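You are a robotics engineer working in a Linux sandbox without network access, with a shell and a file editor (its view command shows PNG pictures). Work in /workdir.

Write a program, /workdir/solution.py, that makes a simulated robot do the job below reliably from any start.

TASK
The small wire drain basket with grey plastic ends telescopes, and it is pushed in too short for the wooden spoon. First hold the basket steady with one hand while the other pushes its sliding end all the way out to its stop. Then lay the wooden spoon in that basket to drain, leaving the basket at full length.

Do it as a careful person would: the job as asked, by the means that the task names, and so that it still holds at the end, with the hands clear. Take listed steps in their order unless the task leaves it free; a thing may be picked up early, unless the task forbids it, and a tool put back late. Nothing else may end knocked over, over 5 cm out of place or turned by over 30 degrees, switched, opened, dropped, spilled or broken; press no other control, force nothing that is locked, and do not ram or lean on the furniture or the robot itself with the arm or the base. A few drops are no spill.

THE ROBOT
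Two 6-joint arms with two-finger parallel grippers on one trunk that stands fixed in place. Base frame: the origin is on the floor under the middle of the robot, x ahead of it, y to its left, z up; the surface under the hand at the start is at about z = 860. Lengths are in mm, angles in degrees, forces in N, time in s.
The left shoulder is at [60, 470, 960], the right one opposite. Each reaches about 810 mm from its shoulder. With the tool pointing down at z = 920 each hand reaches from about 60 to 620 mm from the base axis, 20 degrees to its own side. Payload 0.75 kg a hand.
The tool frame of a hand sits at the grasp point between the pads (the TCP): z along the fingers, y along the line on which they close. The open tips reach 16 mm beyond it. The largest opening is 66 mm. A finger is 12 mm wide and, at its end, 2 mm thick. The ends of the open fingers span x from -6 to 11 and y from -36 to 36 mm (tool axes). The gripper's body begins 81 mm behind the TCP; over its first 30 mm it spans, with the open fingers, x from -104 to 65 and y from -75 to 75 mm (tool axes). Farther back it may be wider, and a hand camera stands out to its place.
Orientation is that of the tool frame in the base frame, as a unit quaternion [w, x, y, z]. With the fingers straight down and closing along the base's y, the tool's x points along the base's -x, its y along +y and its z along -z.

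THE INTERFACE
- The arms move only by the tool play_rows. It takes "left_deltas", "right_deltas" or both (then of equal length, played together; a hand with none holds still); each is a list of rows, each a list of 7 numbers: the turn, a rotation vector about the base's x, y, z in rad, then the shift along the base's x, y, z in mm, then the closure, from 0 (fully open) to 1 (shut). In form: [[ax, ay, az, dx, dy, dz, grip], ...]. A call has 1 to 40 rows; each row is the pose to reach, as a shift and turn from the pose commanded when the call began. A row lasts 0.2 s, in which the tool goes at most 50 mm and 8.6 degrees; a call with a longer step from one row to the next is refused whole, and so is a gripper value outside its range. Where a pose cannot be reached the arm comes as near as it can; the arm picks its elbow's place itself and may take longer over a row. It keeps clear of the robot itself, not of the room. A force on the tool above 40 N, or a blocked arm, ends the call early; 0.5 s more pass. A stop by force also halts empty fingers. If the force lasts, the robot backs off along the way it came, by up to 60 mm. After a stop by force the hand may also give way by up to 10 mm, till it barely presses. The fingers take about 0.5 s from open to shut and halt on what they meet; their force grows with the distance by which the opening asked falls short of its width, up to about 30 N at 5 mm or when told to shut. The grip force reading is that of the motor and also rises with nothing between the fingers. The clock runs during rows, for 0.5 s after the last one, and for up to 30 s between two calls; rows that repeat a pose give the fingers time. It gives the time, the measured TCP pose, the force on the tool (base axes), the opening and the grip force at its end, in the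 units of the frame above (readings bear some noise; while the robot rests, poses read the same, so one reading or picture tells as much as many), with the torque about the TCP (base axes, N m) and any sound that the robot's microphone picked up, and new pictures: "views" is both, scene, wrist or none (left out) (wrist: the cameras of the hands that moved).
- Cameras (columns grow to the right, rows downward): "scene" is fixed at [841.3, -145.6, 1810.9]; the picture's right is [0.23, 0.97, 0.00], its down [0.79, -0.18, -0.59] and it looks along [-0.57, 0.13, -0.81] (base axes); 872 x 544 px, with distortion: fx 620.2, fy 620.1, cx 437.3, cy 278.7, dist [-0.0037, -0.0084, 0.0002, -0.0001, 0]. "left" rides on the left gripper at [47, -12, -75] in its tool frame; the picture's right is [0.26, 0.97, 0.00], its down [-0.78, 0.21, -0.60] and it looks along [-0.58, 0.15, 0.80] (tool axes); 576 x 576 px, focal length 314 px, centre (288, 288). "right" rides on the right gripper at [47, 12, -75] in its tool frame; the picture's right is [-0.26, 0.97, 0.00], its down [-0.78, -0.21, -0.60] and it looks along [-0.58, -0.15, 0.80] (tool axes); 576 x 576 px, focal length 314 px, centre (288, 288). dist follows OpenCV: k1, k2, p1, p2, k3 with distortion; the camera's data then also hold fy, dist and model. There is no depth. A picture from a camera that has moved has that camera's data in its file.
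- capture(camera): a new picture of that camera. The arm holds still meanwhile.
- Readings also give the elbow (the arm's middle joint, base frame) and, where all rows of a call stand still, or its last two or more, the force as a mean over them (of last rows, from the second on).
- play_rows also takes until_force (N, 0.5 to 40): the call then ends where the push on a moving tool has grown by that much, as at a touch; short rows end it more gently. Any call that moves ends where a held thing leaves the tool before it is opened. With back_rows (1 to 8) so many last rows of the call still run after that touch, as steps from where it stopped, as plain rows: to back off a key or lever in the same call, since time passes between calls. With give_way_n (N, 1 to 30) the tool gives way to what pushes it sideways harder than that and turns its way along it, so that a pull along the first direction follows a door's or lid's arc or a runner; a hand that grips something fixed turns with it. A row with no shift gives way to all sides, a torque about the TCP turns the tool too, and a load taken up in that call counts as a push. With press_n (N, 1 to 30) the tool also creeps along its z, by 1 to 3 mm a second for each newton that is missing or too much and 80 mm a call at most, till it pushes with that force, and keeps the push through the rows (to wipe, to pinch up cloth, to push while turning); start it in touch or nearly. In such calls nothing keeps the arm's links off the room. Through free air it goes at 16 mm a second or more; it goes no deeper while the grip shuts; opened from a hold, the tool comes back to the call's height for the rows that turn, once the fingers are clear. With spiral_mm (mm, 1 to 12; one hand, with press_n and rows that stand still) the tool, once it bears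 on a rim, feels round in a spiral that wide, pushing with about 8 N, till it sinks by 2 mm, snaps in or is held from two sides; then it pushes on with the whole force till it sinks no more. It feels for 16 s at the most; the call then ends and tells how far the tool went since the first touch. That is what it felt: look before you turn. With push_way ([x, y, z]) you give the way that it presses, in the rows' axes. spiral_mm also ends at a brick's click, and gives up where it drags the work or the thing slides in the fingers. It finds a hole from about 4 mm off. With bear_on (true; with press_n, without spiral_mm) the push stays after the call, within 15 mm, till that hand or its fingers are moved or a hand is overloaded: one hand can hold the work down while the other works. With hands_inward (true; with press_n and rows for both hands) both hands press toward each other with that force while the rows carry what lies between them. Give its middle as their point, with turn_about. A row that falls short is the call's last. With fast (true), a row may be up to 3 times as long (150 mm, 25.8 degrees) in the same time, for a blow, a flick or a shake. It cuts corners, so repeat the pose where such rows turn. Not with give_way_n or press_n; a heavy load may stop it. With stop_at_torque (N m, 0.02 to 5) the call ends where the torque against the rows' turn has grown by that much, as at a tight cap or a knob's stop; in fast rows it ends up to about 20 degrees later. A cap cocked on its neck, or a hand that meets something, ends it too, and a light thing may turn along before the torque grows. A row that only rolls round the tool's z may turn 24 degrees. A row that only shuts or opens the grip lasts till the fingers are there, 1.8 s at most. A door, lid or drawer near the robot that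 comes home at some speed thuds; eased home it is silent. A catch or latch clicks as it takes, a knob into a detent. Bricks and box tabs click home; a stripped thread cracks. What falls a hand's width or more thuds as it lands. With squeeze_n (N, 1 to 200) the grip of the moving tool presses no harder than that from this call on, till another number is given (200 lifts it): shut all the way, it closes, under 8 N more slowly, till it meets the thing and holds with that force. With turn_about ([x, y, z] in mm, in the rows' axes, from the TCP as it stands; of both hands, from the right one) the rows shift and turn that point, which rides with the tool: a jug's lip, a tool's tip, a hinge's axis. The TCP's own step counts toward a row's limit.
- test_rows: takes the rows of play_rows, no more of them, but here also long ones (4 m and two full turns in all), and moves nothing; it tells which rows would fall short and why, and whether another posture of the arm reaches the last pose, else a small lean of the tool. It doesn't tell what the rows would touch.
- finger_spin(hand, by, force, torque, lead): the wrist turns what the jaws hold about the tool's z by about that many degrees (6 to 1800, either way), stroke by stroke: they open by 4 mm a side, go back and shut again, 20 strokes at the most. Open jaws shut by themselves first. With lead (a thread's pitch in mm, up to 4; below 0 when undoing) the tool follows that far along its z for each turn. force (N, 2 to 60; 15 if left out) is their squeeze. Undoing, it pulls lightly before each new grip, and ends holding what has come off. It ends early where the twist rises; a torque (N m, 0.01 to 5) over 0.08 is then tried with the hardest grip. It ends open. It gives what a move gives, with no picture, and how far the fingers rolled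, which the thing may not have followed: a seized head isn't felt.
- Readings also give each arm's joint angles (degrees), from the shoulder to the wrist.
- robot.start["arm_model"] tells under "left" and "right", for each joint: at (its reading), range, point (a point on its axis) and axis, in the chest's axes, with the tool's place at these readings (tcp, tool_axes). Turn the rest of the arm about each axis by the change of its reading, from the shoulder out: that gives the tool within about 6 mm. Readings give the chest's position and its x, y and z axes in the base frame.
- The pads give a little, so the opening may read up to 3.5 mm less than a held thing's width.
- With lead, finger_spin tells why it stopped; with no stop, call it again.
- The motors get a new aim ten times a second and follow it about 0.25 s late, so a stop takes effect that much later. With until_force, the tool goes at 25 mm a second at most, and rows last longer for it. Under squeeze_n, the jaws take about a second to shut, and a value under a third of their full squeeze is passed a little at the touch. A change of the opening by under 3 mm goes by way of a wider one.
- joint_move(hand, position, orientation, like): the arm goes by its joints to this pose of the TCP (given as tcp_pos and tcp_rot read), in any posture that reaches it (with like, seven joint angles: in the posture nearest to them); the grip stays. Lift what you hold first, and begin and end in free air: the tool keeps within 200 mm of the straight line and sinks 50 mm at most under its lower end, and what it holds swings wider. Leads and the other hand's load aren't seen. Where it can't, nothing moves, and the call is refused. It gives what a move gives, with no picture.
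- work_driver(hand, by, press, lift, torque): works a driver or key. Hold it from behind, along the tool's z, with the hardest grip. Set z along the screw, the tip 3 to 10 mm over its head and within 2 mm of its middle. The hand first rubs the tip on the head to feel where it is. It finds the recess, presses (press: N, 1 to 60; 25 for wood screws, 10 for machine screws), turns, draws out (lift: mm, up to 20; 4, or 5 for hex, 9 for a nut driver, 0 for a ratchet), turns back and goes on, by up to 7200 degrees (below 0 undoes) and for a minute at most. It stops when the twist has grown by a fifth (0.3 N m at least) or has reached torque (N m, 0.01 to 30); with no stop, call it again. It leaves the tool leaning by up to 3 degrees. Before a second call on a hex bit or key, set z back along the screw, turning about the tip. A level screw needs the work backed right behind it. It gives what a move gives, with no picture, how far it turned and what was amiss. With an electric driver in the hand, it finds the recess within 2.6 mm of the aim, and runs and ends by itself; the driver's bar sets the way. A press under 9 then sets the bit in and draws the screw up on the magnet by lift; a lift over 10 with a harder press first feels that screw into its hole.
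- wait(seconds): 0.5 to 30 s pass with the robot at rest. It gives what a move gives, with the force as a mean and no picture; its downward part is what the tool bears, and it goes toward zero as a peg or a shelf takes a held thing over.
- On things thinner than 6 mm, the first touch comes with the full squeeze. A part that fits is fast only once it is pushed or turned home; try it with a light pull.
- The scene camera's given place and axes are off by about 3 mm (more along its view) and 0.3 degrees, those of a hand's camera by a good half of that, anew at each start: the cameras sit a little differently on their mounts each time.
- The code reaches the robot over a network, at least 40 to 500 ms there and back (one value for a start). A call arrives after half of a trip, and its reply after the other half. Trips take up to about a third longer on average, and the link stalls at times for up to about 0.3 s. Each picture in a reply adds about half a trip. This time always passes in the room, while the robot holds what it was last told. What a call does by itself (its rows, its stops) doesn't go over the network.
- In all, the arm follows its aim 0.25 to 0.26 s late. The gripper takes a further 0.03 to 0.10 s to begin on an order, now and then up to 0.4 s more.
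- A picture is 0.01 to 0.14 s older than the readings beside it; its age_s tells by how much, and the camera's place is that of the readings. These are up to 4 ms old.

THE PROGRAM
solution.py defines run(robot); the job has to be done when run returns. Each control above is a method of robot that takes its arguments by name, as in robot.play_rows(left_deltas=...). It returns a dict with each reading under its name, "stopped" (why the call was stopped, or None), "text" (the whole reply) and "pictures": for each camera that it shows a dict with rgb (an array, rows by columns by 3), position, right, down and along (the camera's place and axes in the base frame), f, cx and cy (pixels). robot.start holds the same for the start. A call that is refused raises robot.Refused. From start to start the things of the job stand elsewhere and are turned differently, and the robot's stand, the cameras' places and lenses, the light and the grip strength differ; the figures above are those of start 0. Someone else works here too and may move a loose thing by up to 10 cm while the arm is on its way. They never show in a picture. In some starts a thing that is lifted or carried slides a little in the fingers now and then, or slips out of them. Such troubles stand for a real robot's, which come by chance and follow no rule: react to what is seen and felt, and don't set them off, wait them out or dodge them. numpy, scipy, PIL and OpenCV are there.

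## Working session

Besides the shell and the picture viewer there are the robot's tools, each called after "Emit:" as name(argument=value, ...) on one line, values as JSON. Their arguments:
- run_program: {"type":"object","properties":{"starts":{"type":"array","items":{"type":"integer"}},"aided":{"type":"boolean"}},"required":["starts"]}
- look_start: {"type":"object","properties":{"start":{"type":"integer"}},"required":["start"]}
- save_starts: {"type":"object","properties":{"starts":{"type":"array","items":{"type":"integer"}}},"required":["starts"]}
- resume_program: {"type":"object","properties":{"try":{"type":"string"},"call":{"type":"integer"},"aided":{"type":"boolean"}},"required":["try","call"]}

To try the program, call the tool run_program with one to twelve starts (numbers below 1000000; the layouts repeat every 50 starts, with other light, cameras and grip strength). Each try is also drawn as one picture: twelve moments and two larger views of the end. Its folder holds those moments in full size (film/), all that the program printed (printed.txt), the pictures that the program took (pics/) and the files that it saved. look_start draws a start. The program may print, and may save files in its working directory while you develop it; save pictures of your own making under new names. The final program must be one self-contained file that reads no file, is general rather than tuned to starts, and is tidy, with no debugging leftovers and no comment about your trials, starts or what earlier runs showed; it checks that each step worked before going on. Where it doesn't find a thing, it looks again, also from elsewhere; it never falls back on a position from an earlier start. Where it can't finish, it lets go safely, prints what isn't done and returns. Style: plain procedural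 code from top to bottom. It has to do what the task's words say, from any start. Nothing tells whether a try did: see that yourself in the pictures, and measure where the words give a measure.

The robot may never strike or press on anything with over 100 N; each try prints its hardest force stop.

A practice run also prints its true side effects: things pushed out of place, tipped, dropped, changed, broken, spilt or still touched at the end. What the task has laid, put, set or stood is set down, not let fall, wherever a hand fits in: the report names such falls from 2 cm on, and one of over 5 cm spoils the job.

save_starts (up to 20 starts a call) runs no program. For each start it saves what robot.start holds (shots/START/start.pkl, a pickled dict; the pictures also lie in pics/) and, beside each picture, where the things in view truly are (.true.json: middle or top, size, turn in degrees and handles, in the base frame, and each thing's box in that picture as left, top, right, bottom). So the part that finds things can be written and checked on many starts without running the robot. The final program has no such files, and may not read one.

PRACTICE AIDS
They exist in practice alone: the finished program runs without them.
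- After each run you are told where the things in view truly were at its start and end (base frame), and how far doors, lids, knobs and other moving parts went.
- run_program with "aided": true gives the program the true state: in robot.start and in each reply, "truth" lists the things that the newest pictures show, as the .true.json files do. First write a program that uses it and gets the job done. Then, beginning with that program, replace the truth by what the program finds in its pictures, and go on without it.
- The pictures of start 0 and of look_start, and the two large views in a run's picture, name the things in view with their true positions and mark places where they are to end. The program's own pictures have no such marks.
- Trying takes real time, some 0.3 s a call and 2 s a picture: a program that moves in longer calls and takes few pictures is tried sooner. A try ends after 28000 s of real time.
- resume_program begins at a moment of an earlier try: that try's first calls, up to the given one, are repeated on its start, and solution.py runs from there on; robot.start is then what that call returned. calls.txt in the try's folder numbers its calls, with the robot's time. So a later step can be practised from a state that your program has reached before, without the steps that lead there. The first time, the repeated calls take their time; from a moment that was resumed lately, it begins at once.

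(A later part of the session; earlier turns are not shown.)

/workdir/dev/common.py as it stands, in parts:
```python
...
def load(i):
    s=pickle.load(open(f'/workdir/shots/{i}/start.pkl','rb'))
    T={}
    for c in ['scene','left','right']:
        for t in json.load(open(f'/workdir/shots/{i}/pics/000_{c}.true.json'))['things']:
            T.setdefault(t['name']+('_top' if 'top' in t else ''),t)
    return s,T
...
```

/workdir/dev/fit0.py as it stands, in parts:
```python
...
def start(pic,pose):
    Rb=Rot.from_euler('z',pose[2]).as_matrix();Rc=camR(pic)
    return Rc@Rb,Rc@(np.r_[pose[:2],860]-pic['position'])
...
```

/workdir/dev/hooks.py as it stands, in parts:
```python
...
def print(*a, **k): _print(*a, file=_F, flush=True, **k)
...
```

```bash
cd /workdir; cat src/d_plan.py; cat dev/t_carry.py
```

```text
# ---------------------------------------------------------------- the arms and what they must keep clear of

def arm_geometry(start, hand):
    model = start["arm_model"][hand]
    shoulder, elbow, wrist = (np.array(model["point"][k]) for k in (1, 3, 5))
    return {"shoulder": shoulder + start["chest position"], "upper": np.linalg.norm(elbow - shoulder),
            "fore": np.linalg.norm(wrist - elbow), "hand": np.linalg.norm(np.array(model["tcp"]) - wrist)}


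def joints_for(arm, tool):
    """Waist, upper arm's lean, elbow's bend and three wrist angles. The bend is 0 out of reach."""
    wrist = tool[..., :3, 3] - arm["hand"] * tool[..., :3, 2] - arm["shoulder"]
    upper, fore = arm["upper"], arm["fore"]
    waist = np.degrees(np.arctan2(wrist[..., 1], wrist[..., 0]))
    bend = np.arccos(np.clip(((wrist ** 2).sum(-1) - upper ** 2 - fore ** 2) / (2 * upper * fore), -1, 1))
    lean = (np.arctan2(np.hypot(wrist[..., 0], wrist[..., 1]), wrist[..., 2])
            - np.arctan2(fore * np.sin(bend), upper + fore * np.cos(bend)))
    rest = np.swapaxes(turn("z", waist) @ turn("y", np.degrees(lean + bend)), -1, -2) @ tool[..., :3, :3]
    angles = (lean, bend, np.arctan2(rest[..., 1, 2], rest[..., 0, 2]), np.arccos(np.clip(rest[..., 2, 2], -1, 1)),
              np.arctan2(rest[..., 2, 1], -rest[..., 2, 0]))
    return np.stack([waist, *np.degrees(angles)], -1)


def links_for(arm, joints):
    """Elbow and tool pose for some joint angles."""
    waist, lean, bend, roll, pitch, spin = np.moveaxis(joints, -1, 0)
    elbow = arm["shoulder"] + arm["upper"] * (turn("z", waist) @ turn("y", lean))[..., 2]
    forearm = turn("z", waist) @ turn("y", lean + bend)
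    axes = forearm @ turn("z", roll) @ turn("y", pitch) @ turn("z", spin)
    return elbow, pose(elbow + arm["fore"] * forearm[..., 2] + arm["hand"] * axes[..., 2], axes)


def shortfall(value, good, bad):
    """A cost that is 0 at a good value, rises to 1 near a bad one and is prohibitive beyond."""
    share = np.maximum((value - good) / (bad - good), 0)
    return share ** 2 + 100 * (share >= 1)


def cheapest(plans):
    return min((plan for plan in plans if plan is not None and plan["cost"] < 100), key=lambda plan: plan["cost"], default=None)


def strain(arm, tool):
    """The cost of the posture for a tool pose: high near a joint's limit or a straight arm.

    The elbow's friction reads as a force on the tool, the more so the nearer the elbow is to
    the line from shoulder to tool, until it sets off the stop on force.
    """
    joints = joints_for(arm, tool)
    _, lean, bend, roll, pitch, spin = np.moveaxis(joints, -1, 0)
    elbow, reach = links_for(arm, joints)[0] - arm["shoulder"], tool[..., :3, 3] - arm["shoulder"]
    lever = np.linalg.norm(np.cross(elbow, reach), axis=-1) / np.linalg.norm(reach, axis=-1)
    return (5 * shortfall(lever, 210, 120) + shortfall(bend, 36, 18) + shortfall(bend, 135, 155) + shortfall(lean, 68, 78)
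            + shortfall(np.abs(roll), 90, 140) + shortfall(pitch, 112, 122) + shortfall(pitch, 30, 12)
            + shortfall(np.abs(spin), 140, 165))


def shunned(rig, hand, tools):
    """The cost of tool poses that resemble those of attempts which failed."""
    cost = np.zeros(tools.shape[:-2])
    for tool, blame in rig["failed"][hand]:
        near = np.linalg.norm((tools - tool)[..., :3, 3], axis=-1) < 60
        cost += blame * (near & ((tools * tool)[..., :3, :3].sum((-1, -2)) > 2.9))
    return cost


def body_points():
    """Points over the gripper's rail, its two cameras and the wrist, in the tool frame."""
    boxes = (((-30, 25), (-76, 76), (-118, -78)), ((25, 66), (-22, 22), (-85, -65)),
             ((-108, -30), (-25, 25), (-135, -88)), ((-35, 35), (-35, 35), (-235, -118)))
    ticks = [[np.linspace(a, b, int(np.ceil((b - a) / step)) + 1) for a, b in box] for box, step in zip(boxes, (20, 22, 26, 40))]
    return np.array([point for axes in ticks for point in itertools.product(*axes)])


def finger_points(width):
    rings = np.array([finger_corners(width, side).reshape(4, 4, 3) for side in (-1, 1)])
    return np.concatenate([(rings[:, :-1] + k * np.diff(rings, axis=1)).reshape(-1, 3) for k in (0, 0.25, 0.5, 0.75)])


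def basket_gap(points, slide):
    """The least distance from points in the basket's frame to its ends, sides and floor, or the counter."""
    far = SLIDING_EDGE + slide
    boxes = (((FIXED_EDGE, 0, 0), (FIXED_WALL, HALF_WIDTH, RIM)), ((SLIDING_WALL + slide, 0, 0), (far, HALF_WIDTH, RIM)),
             ((FIXED_EDGE, 79, 0), (far, HALF_WIDTH, RIM - 4)), ((FIXED_EDGE, 0, 0), (far, HALF_WIDTH, FLOOR)))
    folded = np.stack([points[..., 0], np.abs(points[..., 1]), points[..., 2]], -1)
    gaps = [np.linalg.norm(folded - np.clip(folded, low, high), axis=-1) for low, high in boxes]
    return np.min([*gaps, points[..., 2]], axis=(0, -1))


def outside_basket(basket, points):
    """How far the nearest of some points lies outside the basket's outline, seen from above."""
    u, v, _ = np.moveaxis(apply(np.linalg.inv(level_frame(basket)), points), -1, 0)
    return np.max([FIXED_EDGE - u, u - SLIDING_EDGE - basket[3], np.abs(v) - HALF_WIDTH], axis=0).min(-1, initial=1000)


def extended(basket):
    return np.r_[basket[:3], TRAVEL, basket[4:]]


def middle_of(basket):
    return apply(level_frame(basket), [[(FIXED_WALL + SLIDING_WALL + basket[3]) / 2, 0, 0]])[0]


def lies_in(spoon, basket):
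    """Whether the spoon's middle is between the basket's walls."""
    return bool(outside_basket(basket, level_frame(spoon)[None, :3, 3]) < -10)


def displacement(basket, homes):
    """The share of the allowed shift or turn by which the basket is off the nearest of some places."""
    marks = [[0, 0, 0], [(FIXED_WALL + SLIDING_WALL) / 2, 0, 0]]
    return min(max(np.linalg.norm(apply(level_frame(basket), marks) - apply(level_frame(home), marks), axis=1).max() / SHIFT_LIMIT,
                   abs(wrap(basket[2] - home[2])) / TURN_LIMIT) for home in homes)


def map_cells(points):
    return tuple(np.clip((points[..., k] + 800) // 4, 0, 399).astype(int) for k in (0, 1))


def clearance_map(things):
    """For the cells of a plan of the counter, the distance to the nearest of some points."""
    free = np.ones((400, 400), np.uint8)
    free[map_cells(things)] = 0
    return 4 * np.minimum(cv2.distanceTransform(free, cv2.DIST_L2, 5), 400)


def overhang(rig, frame, points):
    """How far points reach out of the space between the robot and the basket, where other things stand."""
    corners = apply(frame, [[u, v, 0] for u in (FIXED_EDGE, SLIDING_EDGE + TRAVEL) for v in (-HALF_WIDTH, HALF_WIDTH)])[:, :2]
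    front = [rig["arm"][hand]["shoulder"][:2] + [ahead, 0] for hand in HANDS for ahead in (-200, 330)]
    hull = cv2.convexHull(np.float32([*corners, *front]))[:, 0].astype(float)
    edges = np.roll(hull, -1, 0) - hull
    normals = np.c_[edges[:, 1], -edges[:, 0]] / np.linalg.norm(edges, axis=1)[:, None]
    outside = (points[..., :2] @ normals.T - (normals * hull).sum(1)).max(-1)
    return np.minimum(outside, TABLE + 240 - points[..., 2]).max(-1)


def arm_points(arm, tool):
    """Points over a whole arm, and the thickness round each."""
    elbow, _ = links_for(arm, joints_for(arm, tool))
    wrist = tool[:3, 3] - arm["hand"] * tool[:3, 2]
    links = np.r_[np.linspace(arm["shoulder"], elbow, 8), np.linspace(elbow, wrist, 10)]
    hand = apply(tool, np.r_[body_points()[::2], finger_corners(OPEN_WIDTH, 1), finger_corners(OPEN_WIDTH, -1)])
    return np.r_[links, hand], np.r_[np.full(len(links), 45.0), np.full(len(hand), 4.0)]


def arms_gap(rig, tools):
    (a, thick_a), (b, thick_b) = (arm_points(rig["arm"][hand], tools[hand]) for hand in HANDS)
    return (np.linalg.norm(a[:, None] - b[None], axis=-1) - thick_a[:, None] - thick_b).min()


def parking_pose(arm, eye):
    """A raised pose on the arm's own side in which it hides the least of the counter from the scene camera."""
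    sights = np.array(list(itertools.product(range(180, 621, 40), range(-340, 461, 40), [TABLE]))) - eye
    sights /= np.linalg.norm(sights, axis=1)[:, None]
    plans = []
    for swing, reach in itertools.product((0, 20, 40, 60, 80), (240, 200, 160)):
        heading = turn("z", swing * np.sign(arm["shoulder"][1]))
        tool = pose(arm["shoulder"] + heading @ [reach, 0, 170], heading @ DOWN)
        points, thickness = arm_points(arm, tool)
        across = np.linalg.norm(np.cross(sights[:, None], points - eye), axis=-1)
        plans.append({"cost": (across < thickness + 15).any(1).mean() + 0.001 * len(plans), "tool": tool})
    return cheapest(plans)["tool"]


def lookout(rig, point):
    """A hand and a pose from which its camera looks down on a point of the counter from well above all things."""
    ticks = np.arange(-180, 181, 30)
    x, y, lean, spin = np.array(list(itertools.product(ticks, ticks, (0, 15, 30, 45), range(-135, 136, 15)))).T
    tips = np.stack([point[0] + x, point[1] + y, np.full(len(x), TABLE + 265)], -1)
    plans = []
    for hand in HANDS:
        outward = tips - rig["arm"][hand]["shoulder"]
        heading = np.degrees(np.arctan2(outward[:, 1], outward[:, 0]))
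        tools = pose(tips, turn("z", heading) @ turn("y", -lean) @ turn("z", spin) @ DOWN)
        sight = np.r_[point[:2], TABLE] - apply(tools, [CAMERA_PLACE])[:, 0]
        sight /= np.linalg.norm(sight, axis=1)[:, None]
        costs = (strain(rig["arm"][hand], tools) + 40 * (1 + sight[:, 2]) + (spin / 135) ** 2
                 + 40 * (1 - (sight * (tools[:, :3, :3] @ CLEAR_SIGHT)).sum(1)))
        plans.append({"cost": costs.min(), "hand": hand, "tool": tools[costs.argmin()]})
    return cheapest(plans)


# ---------------------------------------------------------------- planning the two hands at the basket

def end_approaches(forward_leans, spins):
    """Ways to stand over an end of the basket: offset across it, two leans and the tool's axes."""
    v, side, forward, spin = np.array(list(itertools.product(
        (-60, -30, 0, 30, 60), np.arange(-56, 57, 8), forward_leans, spins))).T
    return v, side, forward, turn("y", -forward) @ turn("x", side) @ turn("z", spin) @ DOWN


def backed_off(tool, height):
    """The pose drawn back along the fingers until it is this much higher."""
    return shifted(tool, height * tool[..., :3, 2] / tool[..., 2:3, 2])


def stations_cost(rig, hand, frame, stations):
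    """The cost of reach and clearance over some (tool pose in the basket's frame, slide) pairs."""
    costs = []
    for local, slide in stations:
        tool = frame @ local
        reach = strain(rig["arm"][hand], tool)
        cost, some = reach.copy(), reach < 100
        cost[some] += shortfall(basket_gap(apply(local[some], body_points()), slide), 25, 6)
        body = apply(tool[some], body_points()[::2])
        cost[some] += (np.maximum(overhang(rig, frame, body) + 15, 0) / 35) ** 2
        cost[some] += 2 * np.maximum(1 - rig["clearance"][map_cells(body)].min(1) / 30, 0) ** 2
        costs.append(cost)
    return np.max(costs, axis=0)


def side_cost(local, width):
    """The cost of fingers that come near the rods along the basket's sides."""
    fingers = apply(local, finger_points(width))
    fingers[..., 1] = np.abs(fingers[..., 1])
    gaps = np.linalg.norm(fingers - np.clip(fingers, (FIXED_WALL, 81, 0), (SLIDING_EDGE + TRAVEL, HALF_WIDTH, RIM - 6)), axis=-1)
    return shortfall(gaps.min(-1), 24, 6)


def first_look_cost(rig, hand, tools):
    """The cost of standing high over some poses for a first look. Falling short there does little harm."""
    return np.minimum(strain(rig["arm"][hand], backed_off(tools, FIRST_LOOK)), 2) / 2


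def view_cost(local):
    """The cost of a hand camera that looks along the counter rather than down on it."""
    return 1.5 * (1 + (local[..., :3, :3] @ CAMERA_AXIS)[..., 2]) ** 2


def hold_options(rig, hand, frame, spot_frame, slide):
    """Grips on the rim of the fixed end, best first, in the basket's frame. They must also serve at the spot's frame."""
    v, side, forward, axes = end_approaches(np.arange(-32, 41, 8), (-90, 90))
    rim = np.stack([np.full(len(v), (FIXED_WALL + FIXED_EDGE) / 2), v, np.full(len(v), RIM)], -1)
    grips = pose(rim + 10 * axes[..., 2], axes)
    stations = ((grips, slide), (backed_off(grips, HOVER), slide))
    cost = np.maximum(stations_cost(rig, hand, frame, stations), stations_cost(rig, hand, spot_frame, stations))
    cost += (side / 45) ** 2 + ((forward - 10) / 24) ** 2 + 0.4 * (v / 60) ** 2 + view_cost(grips) + side_cost(grips, OPEN_WIDTH)
    cost += 0.5 * (axes[:, 1, 0] * v < 0) + shunned(rig, hand, frame @ grips) + first_look_cost(rig, hand, frame @ grips)
    return [(cost[i], grips[i]) for i in np.argsort(cost)[:60] if cost[i] < 100]


def push_options(rig, hand, frame, slide):
    """Ways to set fingers against the inside of the sliding end, best first: cost, pose and opening.

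    Shut fingers push where there is room. An open hand astride the rim pushes with its inner
    finger where the end moves toward the arm, and two fingertips do it at the edge of the reach.
    """
    ways = ((0, (-90, 90), np.arange(-8, 57, 8), 45, 16, 0.0),
            (OPEN_WIDTH, (-90, 90), np.arange(-32, 17, 8), 52, 0, 0.4),
            (26, (0, 180), np.arange(24, 65, 8), 56, 30, 0.5))
    options = []
    for width, spins, leans, tip_height, liked, extra in ways:
        v, side, forward, axes = end_approaches(leans, spins)
        fingers = finger_points(width) @ np.swapaxes(axes, -1, -2)
        pushing = np.ones(fingers.shape[:2], bool)
        if width == OPEN_WIDTH:
            pushing = np.outer(axes[:, 0, 1], finger_points(width)[:, 1]) < 0
        height = tip_height - np.where(pushing, fingers[..., 2], 99).min(1)
        pushing &= fingers[..., 2] + height[:, None] < RIM + 3
        lead = np.where(pushing, fingers[..., 0], -99).max(1)
        touches = pose(np.stack([SLIDING_WALL + slide - lead, v, height], -1), axes)
        before = shifted(touches, [-RUN_UP, 0, 0])
        after = shifted(touches, [TRAVEL - slide + 10, 0, 0])
        cost = stations_cost(rig, hand, frame, ((before, slide), (backed_off(before, HOVER), slide), (after, TRAVEL + 10)))
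        cost += extra + (side / 50) ** 2 + ((forward - liked) / 32) ** 2 + 0.8 * (v / 60) ** 2 + view_cost(touches)
        cost += side_cost(touches, width) + shortfall(fingers[..., 2].min(1) + height, 30, 14)
        cost += shunned(rig, hand, frame @ touches) + first_look_cost(rig, hand, frame @ before)
        options += [(cost[i], touches[i], width) for i in np.flatnonzero(cost < 100)]
    return sorted(options, key=lambda option: option[0])[:60]


def plan_hands(rig, basket, spot):
    """Choose the holding hand, its grip and the other hand's push for a basket that is first set at a spot."""
    slide, frame = basket[3], level_frame(spot)
    pairs = []
    for holder in HANDS:
        pushes = push_options(rig, OTHER[holder], frame, slide)
        holds = hold_options(rig, holder, level_frame(basket), frame, slide) if pushes else []
        pairs += [(a + b, holder, grip, touch, width) for (a, grip), (b, touch, width) in itertools.product(holds, pushes)]
    best = {"cost": 100}
    for cost, holder, grip, touch, width in sorted(pairs, key=lambda pair: pair[0])[:400]:
        if cost >= best["cost"]:
            break
        before = shifted(touch, [-RUN_UP, 0, 0])
        stations = (before, backed_off(before, HOVER), shifted(touch, [TRAVEL - slide, 0, 0]))
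        gap = min(arms_gap(rig, {holder: frame @ grip, OTHER[holder]: frame @ tool}) for tool in stations)
        cost += 2 * shortfall(gap, 70, 25)
        if cost < best["cost"]:
            best = {"cost": cost, "holder": holder, "grip": grip, "touch": touch, "width": width, "spot": spot}
    return best


def basket_spots(basket, homes, obstacles):
    """Where the basket may stand at full length, each with the cost of getting it there and of any lack of room.

    That is where it is, or a little aside, nearer or turned from a home, a place where it was found standing.
    """
    spots = [(0.0, basket)] if displacement(basket, homes) <= TOLERATED_SHARE else []
    for home, x, y, yaw in itertools.product(homes, (0, -12, -24, -35, -43), range(-36, 37, 12), range(-24, 25, 6)):
        spot = np.r_[home[:3] + [x, y, yaw], basket[3:]]
        share = displacement(spot, homes)
        if share <= PLANNED_SHARE:
            effort = 1 + np.linalg.norm((spot - basket)[:2]) / 30 + abs(wrap(spot[2] - basket[2])) / 14
            spots.append((effort + (max(share - 0.6, 0) / 0.2) ** 2, spot))
    return [(cost + min((max(16 - outside_basket(extended(spot), obstacles), 0) / 8) ** 2, 60), spot) for cost, spot in spots]


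def plan_shift(rig, basket, spot, further_cost):
    """Choose a hand and a grip with which to slide the basket to a spot, or None."""
    return cheapest({"cost": cost + further_cost, "holder": hand, "grip": grip, "spot": spot} for hand in HANDS
                    for cost, grip in hold_options(rig, hand, level_frame(basket), level_frame(spot), basket[3])[:1])


def plan_return(rig, basket, homes, obstacles):
    """Choose how to slide a displaced basket back toward a home, or None."""
    spots = sorted(basket_spots(basket, homes, obstacles), key=lambda entry: entry[0])
    return cheapest(plan_shift(rig, basket, spot, cost) for cost, spot in spots[:6])


def plan_extension(rig, basket, homes, obstacles):
    """Choose a spot where the full length has room and is in reach, and the work of the hands there, or None.

    Where the hand that can slide the basket there is not the one to hold it, the plan is only the shift.
    """
    ranked = []
    for cost, spot in basket_spots(basket, homes, obstacles):
        ends = apply(level_frame(spot), [[FIXED_WALL, 0, RIM], [SLIDING_WALL + TRAVEL, 0, 0]])
        reaches = [np.linalg.norm(ends - [rig["arm"][hand]["shoulder"], rig["arm"][OTHER[hand]]["shoulder"]], axis=1) for hand in HANDS]
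        ranked.append((cost + ((np.maximum(np.array(reaches) - [720, 600], 0) / [30, 55]) ** 2).sum(1).min(), cost, spot))
    best = None
    for count, (rough, cost, spot) in enumerate(sorted(ranked, key=lambda entry: entry[0])[:60]):
        if best is not None and (count > 9 or rough + 1 > best["cost"]):
            break
        plan = plan_hands(rig, basket, spot)
        if plan["cost"] > 5 and spot is not basket:
            plan = cheapest([plan, plan_shift(rig, basket, spot, 2 + plan_hands(rig, spot, spot)["cost"])]) or plan
        best = cheapest([best, {**plan, "cost": plan["cost"] + cost}])
    return best


import sys,time; sys.path.insert(0,'dev')
from common import *
from lib import *
rng=np.random.default_rng(int(sys.argv[1]));out=[]
def check(rig,p,sp,b):
    arm=rig['arm'][p['hand']];start=shifted(level_frame(sp)@p['grip'],[0,0,85])
    goal=level_frame(b)@shifted(p['bed']@p['grip'],[0,0,CARRY-FLOOR]) if 'bed' in p else shifted(p['spot']@p['grip'],[0,0,60])
    path=level_route(arm,start,goal,TABLE+CARRY+TIP+30);F=path@np.linalg.inv(p['grip']);P=apply(F,spoon_points())
    near=outside_basket(b,P.reshape(-1,1,3)).reshape(P.shape[:2])<25
    low=np.where(near,P[...,2]-TABLE,999).min();tilt=np.degrees(np.abs(np.arcsin(F[:,2,0]))).max()
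    turned=abs(np.unwrap(np.arctan2(F[:,1,0],F[:,0,0]))[[0,-1]]@[-1,1])*57.3;high=P[...,2]<TABLE+200
    return f"{'B' if 'bed' in p else 's'}{p['cost']:.0f}({low:.0f},{tilt:.0f},{turned:.0f},{strain(arm,path).max():.0f})"
for i in range(39-int(sys.argv[1]),-1,-2):
    s,T=load(i);tr=bpose(T);t=T['wooden spoon']
    rig={'arm':{h:arm_geometry(s,h) for h in HANDS},'failed':{h:[] for h in HANDS}}
    b=np.array([tr[0],tr[1],np.degrees(tr[2]),110,0,0,0]);o=[]
    for k in range(2):
        for _ in range(50):
            sp=np.array([*t['centre'][:2],t['yaw'],0,0,0,0.])
            if k or _: sp[:3]+=[rng.uniform(-20,70),rng.uniform(-80,80),rng.uniform(-15,15)]
            if outside_basket(b,apply(level_frame(sp),spoon_points()))>12: break
        x=''
        for _ in range(3):
            p=plan_laying(rig,sp,b)
            if p is None: x+='NONE';break
            x+=check(rig,p,sp,b)
            if 'bed' in p: break
            sp=np.r_[p['spot'][:2,3],np.degrees(np.arctan2(p['spot'][1,0],p['spot'][0,0])),0,0,0,0]
        o.append(x)
    print(i,' | '.join(o),flush=True)
```

```bash
cd /workdir; sed -n 70,78p runs/023_start208/calls.txt | cut -c1-400; wc runs/023_start208/calls.txt; cat dev/common.py | head -40; sed -n 60,89p runs/023_start208/debug.txt | cut -c1-200
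```

```text
70 178.8 s play_rows
71 180.2 s play_rows
72 183.2 s play_rows
73 192.0 s play_rows
74 195.3 s play_rows
75 197.0 s play_rows
76 198.4 s play_rows
77 204.8 s play_rows
78 205.8 s play_rows
 163  652 3374 runs/023_start208/calls.txt
import json,pickle,numpy as np,cv2
def load(i):
    s=pickle.load(open(f'/workdir/shots/{i}/start.pkl','rb'))
    T={}
    for c in ['scene','left','right']:
        for t in json.load(open(f'/workdir/shots/{i}/pics/000_{c}.true.json'))['things']:
            T.setdefault(t['name']+('_top' if 'top' in t else ''),t)
    return s,T
def proj(p,P):
    P=np.asarray(P,float)-p['position']
    x=P@p['right'];y=P@p['down'];z=P@p['along']
    x=x/z;y=y/z
    if p.get('dist') is not None:
        k1,k2,p1,p2,k3=p['dist'];r2=x*x+y*y
        k=1+k1*r2+k2*r2*r2+k3*r2**3
        x,y=x*k+2*p1*x*y+p2*(r2+2*x*x),y*k+p1*(r2+2*y*y)+2*p2*x*y
    return np.stack([p['cx']+p['f']*x,p['cy']+p.get('fy',p['f'])*y],-1)
def bpose(T):
    e=T['drain basket sliding end'];b=T['drain basket']
    d=np.array(e['handles'][0])-np.array(b['centre'])
    y=np.mean([np.arctan2(d[1],d[0])*1, np.arctan2(d[1],d[0])+((np.radians(b['yaw'])-np.arctan2(d[1],d[0])+np.pi)%(2*np.pi)-np.pi)])
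    return np.array([b['centre'][0],b['centre'][1],y])
def bworld(pose,P,z0=860):
    P=np.asarray(P,float);c,s=np.cos(pose[2]),np.sin(pose[2])
    return np.stack([pose[0]+c*P[...,0]-s*P[...,1],pose[1]+s*P[...,0]+c*P[...,1],z0+P[...,2]],-1)
locate h basket_shape [474.8 227.7 24.6 109.5 -3.9 0.5 0.2] 0.90 
find_spoon [303.8 -58.9 -98.7 0.0 0.0 0.0 0.0] 0.93 
move left 0.61 True [-23.3 0.0 17.1] [0.2 0.0 -1.0] [97.5 0.0 11.0] 
  [53] t=152.5 l n=2 d=[0 0 0] pos=[298.5, 470.5, 1129.7] F=[ 5 -1 -1] w=50.1 {'squeeze_n': 200} 
  [54] t=158.1 l n=24 d=[  15 -485 -141] pos=[313.1, -13.3, 992.0] F=[ 3 -4  7] w=50.1  
  [55] t=159.1 l n=1 d=[-3  2 -3] pos=[311.7, -12.8, 988.9] F=[ 3 -3  4] w=50.1  
locate h spoon_shape [306.0 -51.1 -98.6 0.0 -0.6 -0.3 0.3] 0.96 
  [57] t=162.2 l n=2 d=[  3   0 -37] pos=[310.7, -12.0, 950.2] F=[ 2 -6  6] w=50.1  
  [58] t=163.1 l n=1 d=[ 2 -2  5] pos=[310.6, -12.0, 949.4] F=[-7  9 -1] w=50.1  
locate h spoon_shape [304.7 -53.0 -98.8 0.0 -0.3 -0.1 -0.1] 0.94 
  [60] t=166.4 l n=2 d=[ -3  -8 -36] pos=[311.0, -21.8, 919.1] F=[ 3 -3  5] w=50.1  
  [61] t=167.3 l n=1 d=[-2  0 -2] pos=[309.5, -21.7, 916.5] F=[ 3 -5  6] w=50.1  
locate h spoon_shape [304.4 -54.7 -98.9 0.0 -0.5 0.4 0.1] 0.93 
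  [63] t=170.9 l n=4 d=[  0 -13 -20] pos=[307.7, -30.2, 891.0] F=[-10  21  -1] w=50.1  
  [64] t=172.1 l n=2 d=[-1  1 -7] pos=[308.2, -32.2, 888.1] F=[1 0 4] w=50.1  
  touch [0.2 -0.5 11.5] [0.8 0.3 4.1] 
  [65] t=173.2 l n=2 d=[ 0  1 -4] pos=[308.3, -32.2, 884.8] F=[ 3 -4  6] w=50.1  
  touch [0.3 -0.5 8.2] [3.4 -4.1 5.6] 
  [66] t=174.4 l n=2 d=[ 0  1 -4] pos=[308.1, -31.7, 881.4] F=[ 3 -4  6] w=50.1  
  touch [0.1 -0.0 4.8] [3.4 -4.5 5.5] 
  [67] t=175.6 l n=2 d=[-1  0 -4] pos=[307.5, -32.4, 877.2] F=[ 3 -5  6] w=50.1  
  touch [-0.5 -0.7 0.6] [2.7 -4.6 5.8] 
  [68] t=176.7 l n=2 d=[ 3  2 -4] pos=[307.0, -32.3, 874.5] F=[  5 -11  11] w=49.3  
  touch [-1.0 -0.6 -2.1] [5.1 -10.9 11.1] 
  [69] t=177.9 l n=2 d=[ 2  1 -4] pos=[307.3, -32.4, 874.3] F=[  4 -11  15] w=49.3  
  touch [-0.7 -0.7 -2.3] [4.2 -10.8 14.6] 
  [70] t=178.8 l n=1 d=[0 0 6] pos=[307.0, -32.3, 874.3] F=[-1 -1  6] w=49.5  
  [71] t=180.2 l n=2 d=[0 0 0] pos=[308.9, -30.5, 874.5] F=[-7 12  1] w=16.1  
gripped 16.10  | B473,223,24,110 S299,-61,869,-99,0
  [72] t=183.2 l n=11 d=[20  0 88] pos=[326.2, -29.1, 952.8] F=[-12  20  -8] w=16.0  
```

```bash
cd /workdir; python3 - <<'E'
from PIL import Image
a=[Image.open(f'runs/023_start208/{p}') for p in ('film/06_167s.png','film/07_206s.png','pics/081_left.png','pics/101_scene.png')]
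print([i.size for i in a])
W=Image.new('RGB',(1744,1120))
W.paste(a[0].resize((872,544)),(0,0));W.paste(a[1].resize((872,544)),(872,0));W.paste(a[2],(0,544));W.paste(a[3],(872,544));W.save('dev/m0.png')
E
```

```text
[(640, 400), (640, 400), (576, 576), (872, 544)]
```

View /workdir/dev/m0.png

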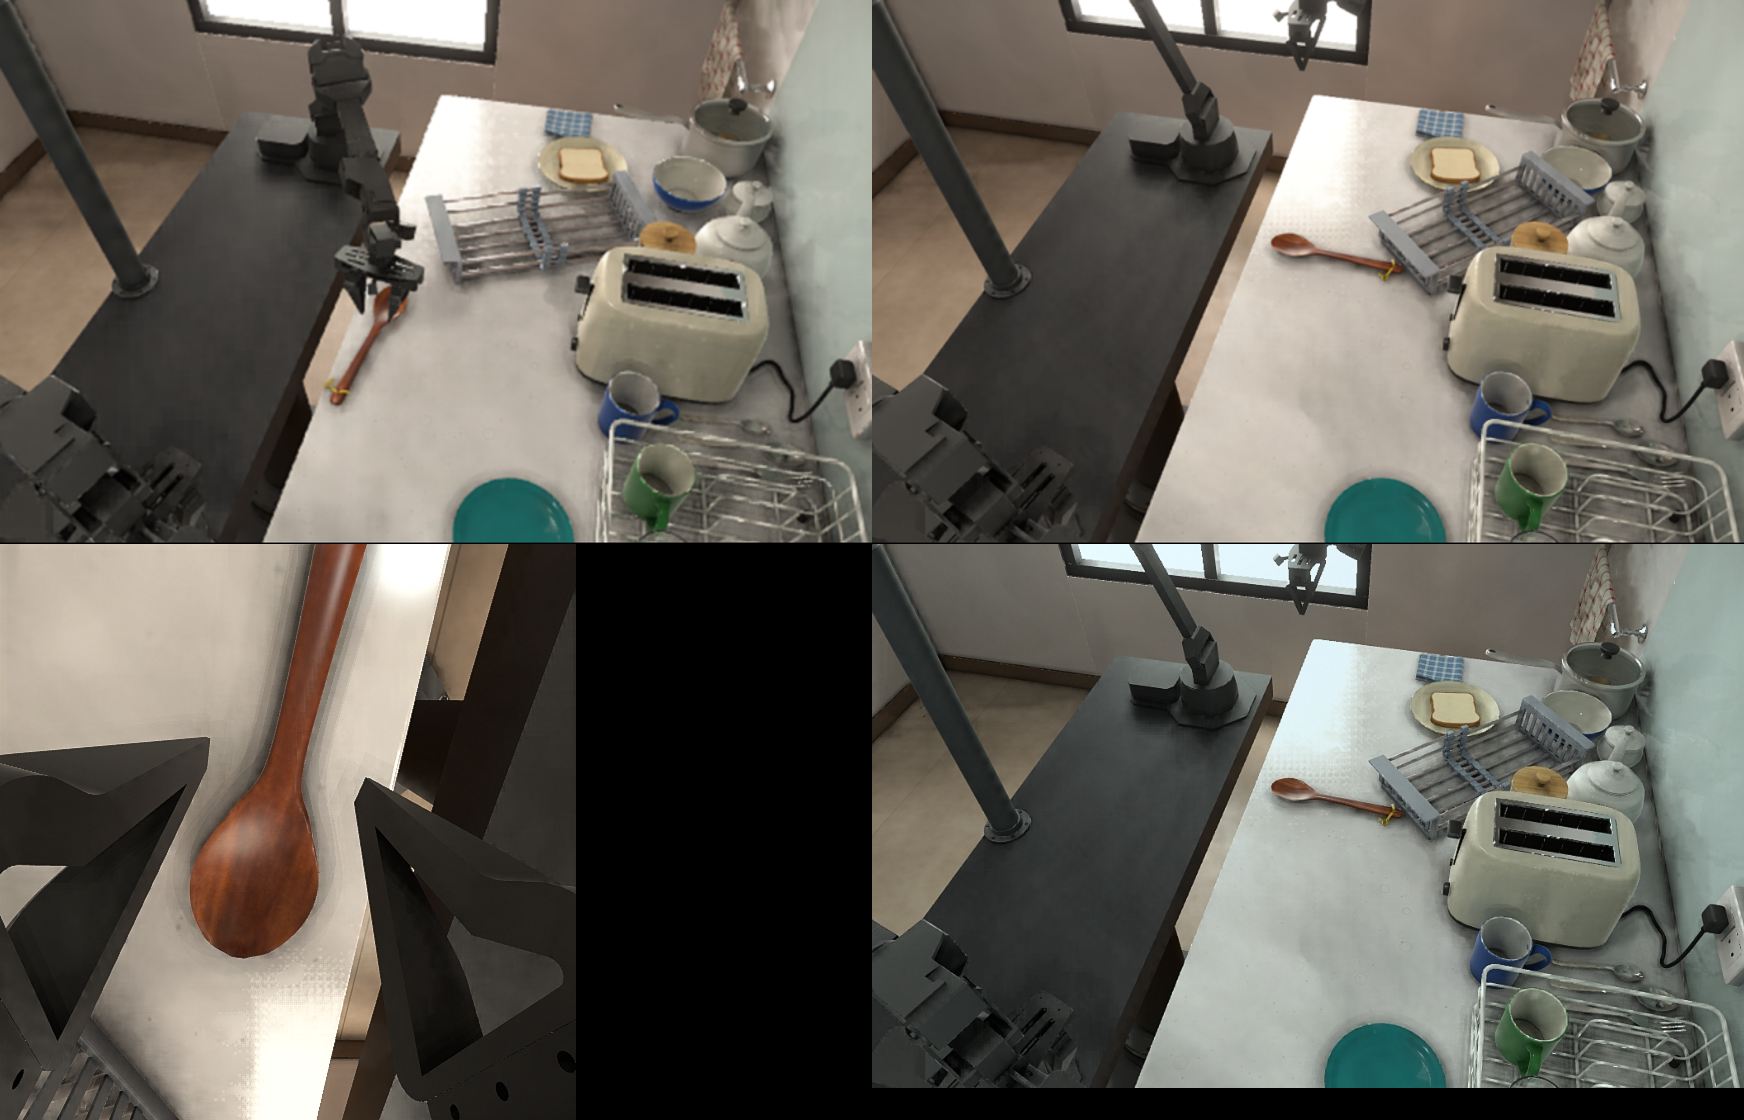

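```bash
cd /workdir; for d in runs/02[0-3]_*; do [ -f $d/debug.txt ] || continue; echo -n "$(basename $d): "; grep -vE "^\s+\[[0-9]+\]|touch" $d/debug.txt | awk '/^move/{printf " || %s u%s ", $2, $5} /^gripped/{f=1} f&&/S[0-9-]+,/{n=split($NF,a,","); printf "%s/%s ", a[3], a[5]} /left the tool/&&f{printf "LEFT "} /^released/{f=0; printf "%s", $2}'; echo; done | cut -c1-260
```

```text
020_start0:  || left u[-24.9 869/0 945/6 913/19 False || left u[-20.0 913/19 996/19 1025/13 967/14 876/2 True
020_start11:  || left u[-23.3 870/1 869/0 False || left u[-21.7 869/0 952/0 983/1 921/1 876/1 True
020_start21:  || left u[-24.9 869/0 953/1 876/2 False || left u[-20.0 878/1 957/1 983/1 922/2 876/2 True
020_start22:  || left u[-24.9 869/0 953/0 913/19 False || left u[-27.8 912/19 993/18 1009/14 912/19 False || left u[-26.4 False || left u[-29.4 False || left u[-26.4 False || left u[-29.4 False || left u[-26.4 False || left u[-29.4 False || left u[-26.4 False 
020_start34:  || left u[-26.5 954/0 914/20 False || left u[-23.3 912/19 992/19 1016/10 964/12 877/1 True
020_start4:  || left u[-24.9 870/1 953/1 877/2 False || left u[-20.0 877/2 960/2 982/2 928/1 877/1 True
021_start52:  || right u[-20.0 869/0 949/1 869/0 True || left u[-27.8 869/0 909/1 976/9 919/4 879/11 True
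021_start58:  || left u[-23.3 869/1 951/1 985/2 924/2 878/4 True
021_start65:  || right u[-20.0 False || right u[-20.0 947/4 869/0 True || left u[-29.4 870/5 955/4 969/9 972/13 919/9 875/2 True
021_start69:  || right u[-20.0 870/0 950/1 869/0 True || left u[-23.3 869/0 948/1 985/1 927/4 879/2 True
021_start72:  || left u[-24.9 870/0 869/0 False || left u[-24.9 869/0 LEFT 869/0 False || left u[-24.9 869/1 LEFT 869/0 False || left u[-23.3 869/0 956/0 977/4 918/2 878/5 True
021_start73:  || right u[16.4 869/1 950/6 869/0 True || right u[-1.7 869/0 953/0 981/1 918/3 877/2 True
021_start74:  || right u[-20.0 False || right u[-20.0 869/0 954/1 True || left u[-24.9 870/0 953/0 986/2 924/1 877/1 True
021_start77:  || right u[-20.0 950/1 869/0 True || left u[-26.5 869/0 948/1 979/2 923/4 877/2 True
021_start82:  || left u[-24.9 869/0 948/1 987/3 922/2 876/1 True
021_start86:  || left u[-24.8 870/4 947/5 988/2 919/7 876/1 True
022_start100:  || left u[-24.9 870/1 948/4 976/6 915/6 876/2 True
022_start102:  || right u[-20.0 869/1 954/0 True || left u[-24.9 869/1 954/1 974/1 919/4 876/1 True
022_start108:  || left u[-26.5 False || left u[-26.5 False || left u[-26.5 False || left u[-26.5 False || right u[-20.0 False || right u[-15.1 False || left u[-26.5 False || right u[-13.5 False || left u[-26.5 False || right u[-24.8 False || right u[-21.7 Fals
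022_start112:  || left u[-23.3 869/0 955/0 981/2 926/2 876/2 True
022_start119:  || right u[-20.0 869/0 953/0 True || left u[-26.5 False || right u[-20.0 952/1 869/0 True || left u[-29.4 870/1 957/2 978/8 922/7 876/1 True
022_start122:  || left u[-24.9 870/0 953/1 984/3 927/3 877/1 True
022_start124:  || right u[-20.0 869/0 948/2 True || left u[-21.7 869/0 954/0 972/5 911/6 877/2 True
022_start127:  || right u[-20.0 952/1 True || left u[-24.9 870/3 955/3 982/3 924/1 879/11 True
022_start129:  || right u[-20.0 869/0 951/1 True || left u[-26.5 869/0 869/0 False || left u[-24.9 870/3 LEFT 869/0 False || left u[-24.9 870/2 945/2 973/8 915/5 877/1 True
022_start132:  || left u[-24.9 870/0 952/0 985/2 925/2 878/3 True
022_start39:  || right u[-20.0 869/1 953/1 869/0 True || right u[-28.0 869/0 954/0 973/12 False || right u[-20.0 869/0 953/0 True || left u[-24.9 869/0 953/0 984/2 925/2 877/2 True
022_start88:  || right u[4.2 870/2 952/7 984/9 933/15 876/1 True
023_start139:  || right u[-20.0 869/0 951/1 True || right u[-28.0 869/1 954/1 983/3 925/3 878/2 True
023_start158:  || left u[-23.3 869/0 953/0 971/12 913/13 877/3 True
023_start169:  || right u[-20.0 869/0 LEFT 869/0 False || right u[-20.0 869/0 952/1 869/0 True || left u[-24.9 869/0 958/1 985/2 923/1 877/2 True
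023_start208:  || left u[-23.3 869/0 948/1 LEFT 869/0 False
023_start53:  || left u[-23.3 869/1 951/9 983/2 919/2 878/7 True
023_start64:  || right u[-15.1 False || right u[-3.3 953/1 869/0 True || left u[-24.9 869/0 953/1 988/2 919/3 877/1 True
023_start67:  || right u[-20.0 869/1 951/2 True || right u[-26.5 870/1 951/2 979/1 918/3 877/2 True
023_start76:  || right u[-20.0 953/1 869/0 True || left u[-24.9 870/1 955/1 985/2 926/2 876/2 True
023_start80:  || right u[-0.1 869/0 951/1 981/1 930/2 879/1 True
023_start81:  || left u[-29.2 False || right u[3.0 954/1 981/12 924/9 878/12 True
023_start87:  || left u[-28.0 870/1 956/1 983/3 916/2 876/2 True
023_start89:  || right u[-20.0 869/0 949/1 869/0 True || right u[-28.0 869/0 952/0 984/2 921/3 878/5 True
```

```bash
cd /workdir; grep -n "def spoon_shape" -A32 src/b_see.py; python3 - <<'E'
import json
for t in json.load(open('/workdir/shots/8/pics/000_scene.true.json'))['things']:
    if 'spoon' in t['name'] or 'basket' in t['name']: print(t)
E
```

```text
114:def spoon_shape(_slide=0.0):
115-    """The spoon in the same terms. Its u runs from the bowl to the handle's end."""
116-    # u, half width, underside, top
117-    sections = ((-132.4, 3.6, 13.7, 16.8), (-126, 18, 9.3, 17.6), (-110, 26.9, 5.3, 20.4), (-90, 30.9, 0, 20.9),
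118-                (-72, 26.7, 0, 17.2), (-55, 18.2, 1.2, 14.4), (-40, 9.4, 1.1, 12.6), (-25, 6.7, 3.4, 12.5),
119-                (50, 8, 0.4, 11.9), (122, 11.3, 0, 10.6), (132.9, 8.7, 1, 9.2))
120-    rings = np.array([[[u, side * half * share, z] for side in (-1, 1)
121-                       for share, z in ((0.4, low), (1, 0.3 * low + 0.7 * top), (0.8, top))] for u, half, low, top in sections])
122-    pieces = np.concatenate([rings[:-1], rings[1:]], axis=1)
123-    bars = [(-88, 14, 60, 52, 0), (-88, 14, 60, 52, 0), (-10, 10, 52, 20, 0), (40, 10, 52, 20, 0), (90, 10, 52, 20, 0)]
124-    return {"stuff": "wood", "shades": np.ones(len(pieces)), "pieces": pieces, "bars": bars, "trust": 1.0, "contrast": 0.13}
125-
126-
127-# ---------------------------------------------------------------- finding things in a view
128-
129-def level_frame(place):
130-    """The frame of a thing on the counter. A place is x, y, yaw, slide, rise, tilt x, tilt y.
131-
132-    The last three take up the difference between a hand's true pose and its reading.
133-    """
134-    return pose([place[0], place[1], TABLE + place[4]], turn("z", place[2]))
135-
136-
137-def hand_tilt(place):
138-    return Rotation.from_rotvec([place[5], place[6], 0.0], degrees=True).as_matrix()
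139-
140-
141-def target(place, local):
142-    """The reading at which a hand has a given pose in the frame of a thing that it has seen."""
143-    tool = level_frame(place) @ local
144-    return pose(tool[:3, 3], hand_tilt(place) @ tool[:3, :3])
145-
146-
{'name': 'drain basket', 'centre': [491.0, 225.0, 900.0], 'size': [242.0, 188.0, 81.0], 'yaw': 13.0, 'tilt': 0, 'foot_top_z': [860.0, 941.0], 'box': [436, 181, 562, 269]}
{'name': 'drain basket sliding end', 'centre': [587.0, 247.0, 894.0], 'handles': [[670.0, 266.0, 938.0]], 'moves': 'slides', 'axis': [0.97, 0.23, 0.0], 'now': -0.0, 'shut_open': [0.0, 110.0], 'box': [476, 179, 602, 266]}
{'name': 'wooden spoon', 'centre': [296.0, -61.0, 869.0], 'size': [268.0, 66.0, 19.0], 'yaw': -99.0, 'tilt': 0, 'foot_top_z': [860.0, 879.0], 'box': [329, 275, 407, 393]}
{'name': 'drain basket', 'top': [532.0, 234.0, 871.0], 'size': [220.0, 132.0], 'yaw': 13.0}
```

```bash
cd /workdir; cat > solution.py <<'E'
def run(robot):
    for c in ("scene", "left"):
        o = robot.capture(camera=c)
        for t in o.get("truth", []):
            if "spoon" in t["name"] or "basket" in t["name"]:
                print(c, {k: t[k] for k in t if k in ("name", "centre", "yaw", "tilt", "now")})
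    print(robot.start["text"])
E
```

```text
(no output)
```

Emit:
resume_program(try="023_start208", call=73, aided=true)

```text
start 208: the program ran to its end; ended at 193 s after 2 calls; force stops 0; side effects: drain basket was pushed out of place; wooden spoon is still touched; picture: runs/024_start208/film.png
truly, at the start (base frame, mm): drain basket middle [491.0, 225.0, 900.0], turned 13.0 degrees; drain basket sliding end middle [587.0, 247.0, 894.0], slid to -0.0 (shut 0.0, open 110.0); wooden spoon middle [296.0, -61.0, 869.0], turned -99.0 degrees; drain basket top [532.0, 234.0, 871.0], turned 13.0 degrees; small plate middle [597.0, -350.0, 876.0], turned -160.0 degrees; small plate middle [598.0, -350.0, 870.0], turned 180.0 degrees
truly, at the end (base frame, mm): drain basket middle [565.0, 239.0, 900.0], turned 28.0 degrees; drain basket sliding end middle [748.0, 337.0, 894.0], slid to 109.6 (shut 0.0, open 110.0); wooden spoon middle [400.0, 128.0, 992.0], turned 67.0 degrees; drain basket top [602.0, 259.0, 871.0], turned 28.0 degrees; toaster cancel button middle [655.0, 50.0, 898.0], slid to -0.0 (shut 0.0, open 2.0); toaster browning dial middle [652.0, -10.0, 898.0], turned to 100.0 degrees (shut 0.0, open 250.0); toaster lever middle [761.0, 20.0, 986.0], slid to -0.0 (shut 0.0, open 76.0); rice jar lid middle [785.0, 175.0, 1002.0], turned 180.0 degrees; toaster middle [792.0, 20.0, 955.0], turned -90.0 degrees; mug middle [760.0, -125.0, 907.0], turned 0.0 degrees
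truly, parts that move: drain basket sliding end slides from 0 (shut) to 110 (open) mm: -0 at the start, -0.3 to 110 on the way, 109.6 at the end; toaster lever slides from 0 (shut) to 76 (open) mm: -0 at the start, -0 to -0 on the way, -0 at the end; toaster cancel button slides from 0 (shut) to 2 (open) mm: -0 at the start, -0 to -0 on the way, -0 at the end; toaster browning dial turns from 0 (shut) to 250 (open) degrees: 100 at the start, 100 to 100 on the way, 100 at the end; tea drawer slides from 0 (shut) to 420 (open) mm: 0 at the start, 0 to 0 on the way, 0 at the end
scene {'name': 'drain basket', 'centre': [564.0, 239.0, 900.0], 'yaw': 28.0, 'tilt': 0}
scene {'name': 'drain basket sliding end', 'centre': [748.0, 337.0, 894.0], 'now': 109.6}
scene {'name': 'wooden spoon', 'centre': [400.0, 128.0, 992.0], 'yaw': 67.0, 'tilt': 33}
scene {'name': 'drain basket', 'yaw': 28.0}
left {'name': 'drain basket', 'centre': [565.0, 239.0, 900.0], 'yaw': 28.0, 'tilt': 0}
left {'name': 'drain basket sliding end', 'centre': [748.0, 337.0, 894.0], 'now': 109.6}
left {'name': 'wooden spoon', 'centre': [400.0, 128.0, 992.0], 'yaw': 67.0, 'tilt': 33}
left {'name': 'drain basket', 'yaw': 28.0}
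time: 192.0
left_tcp_pos: [390.0, 109.5, 1025.8]
left_tcp_rot: [-0.057, 0.835, 0.541, 0.081]
left_force: [-19.0, 18.3, -8.3]
left_wrist_torque: [0.09, 0.53, 0.23]
left_grip_width: 15.8
left_finger_force: 33.3
left_joint angles: [51.6, 32.0, 0.0, 50.6, -10.2, 102.9, -64.3]
left_elbow: [188.8, 306.1, 1183.7]
right_tcp_pos: [245.2, -538.8, 1129.3]
right_tcp_rot: [0.002, 0.173, 0.985, -0.001]
right_force: [0.3, 0.1, 0.5]
right_wrist_torque: [0.01, 0.04, -0.02]
right_grip_width: 66.0
right_finger_force: 0.0
right_joint angles: [-20.3, -28.9, 0.0, 103.9, -0.1, 104.9, -0.5]
right_elbow: [-26.9, -436.0, 1251.5]
left joints allow a turn about the tool's z of: [110.0, -240.0]
chest position: [0.1, -0.1, 959.8]
chest axes: [[1.0, 0.0, 0.0001], [0.0, 1.0, 0.0], [-0.0001, 0.0, 1.0]]
```

```bash
cd /workdir; ls runs/024_start208/pics; python3 - <<'E'
from PIL import Image
import glob
ps=sorted(glob.glob('runs/024_start208/pics/*.png'))[-2:]
print(ps)
a=[Image.open(p) for p in ps]
W=Image.new('RGB',(1448,576))
x=0
for i in a: W.paste(i,(x,0)); x+=i.size[0]
W.save('dev/m0.png')
E
```

```text
098_scene.json
098_scene.png
099_left.json
099_left.png
['runs/024_start208/pics/098_scene.png', 'runs/024_start208/pics/099_left.png']
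```

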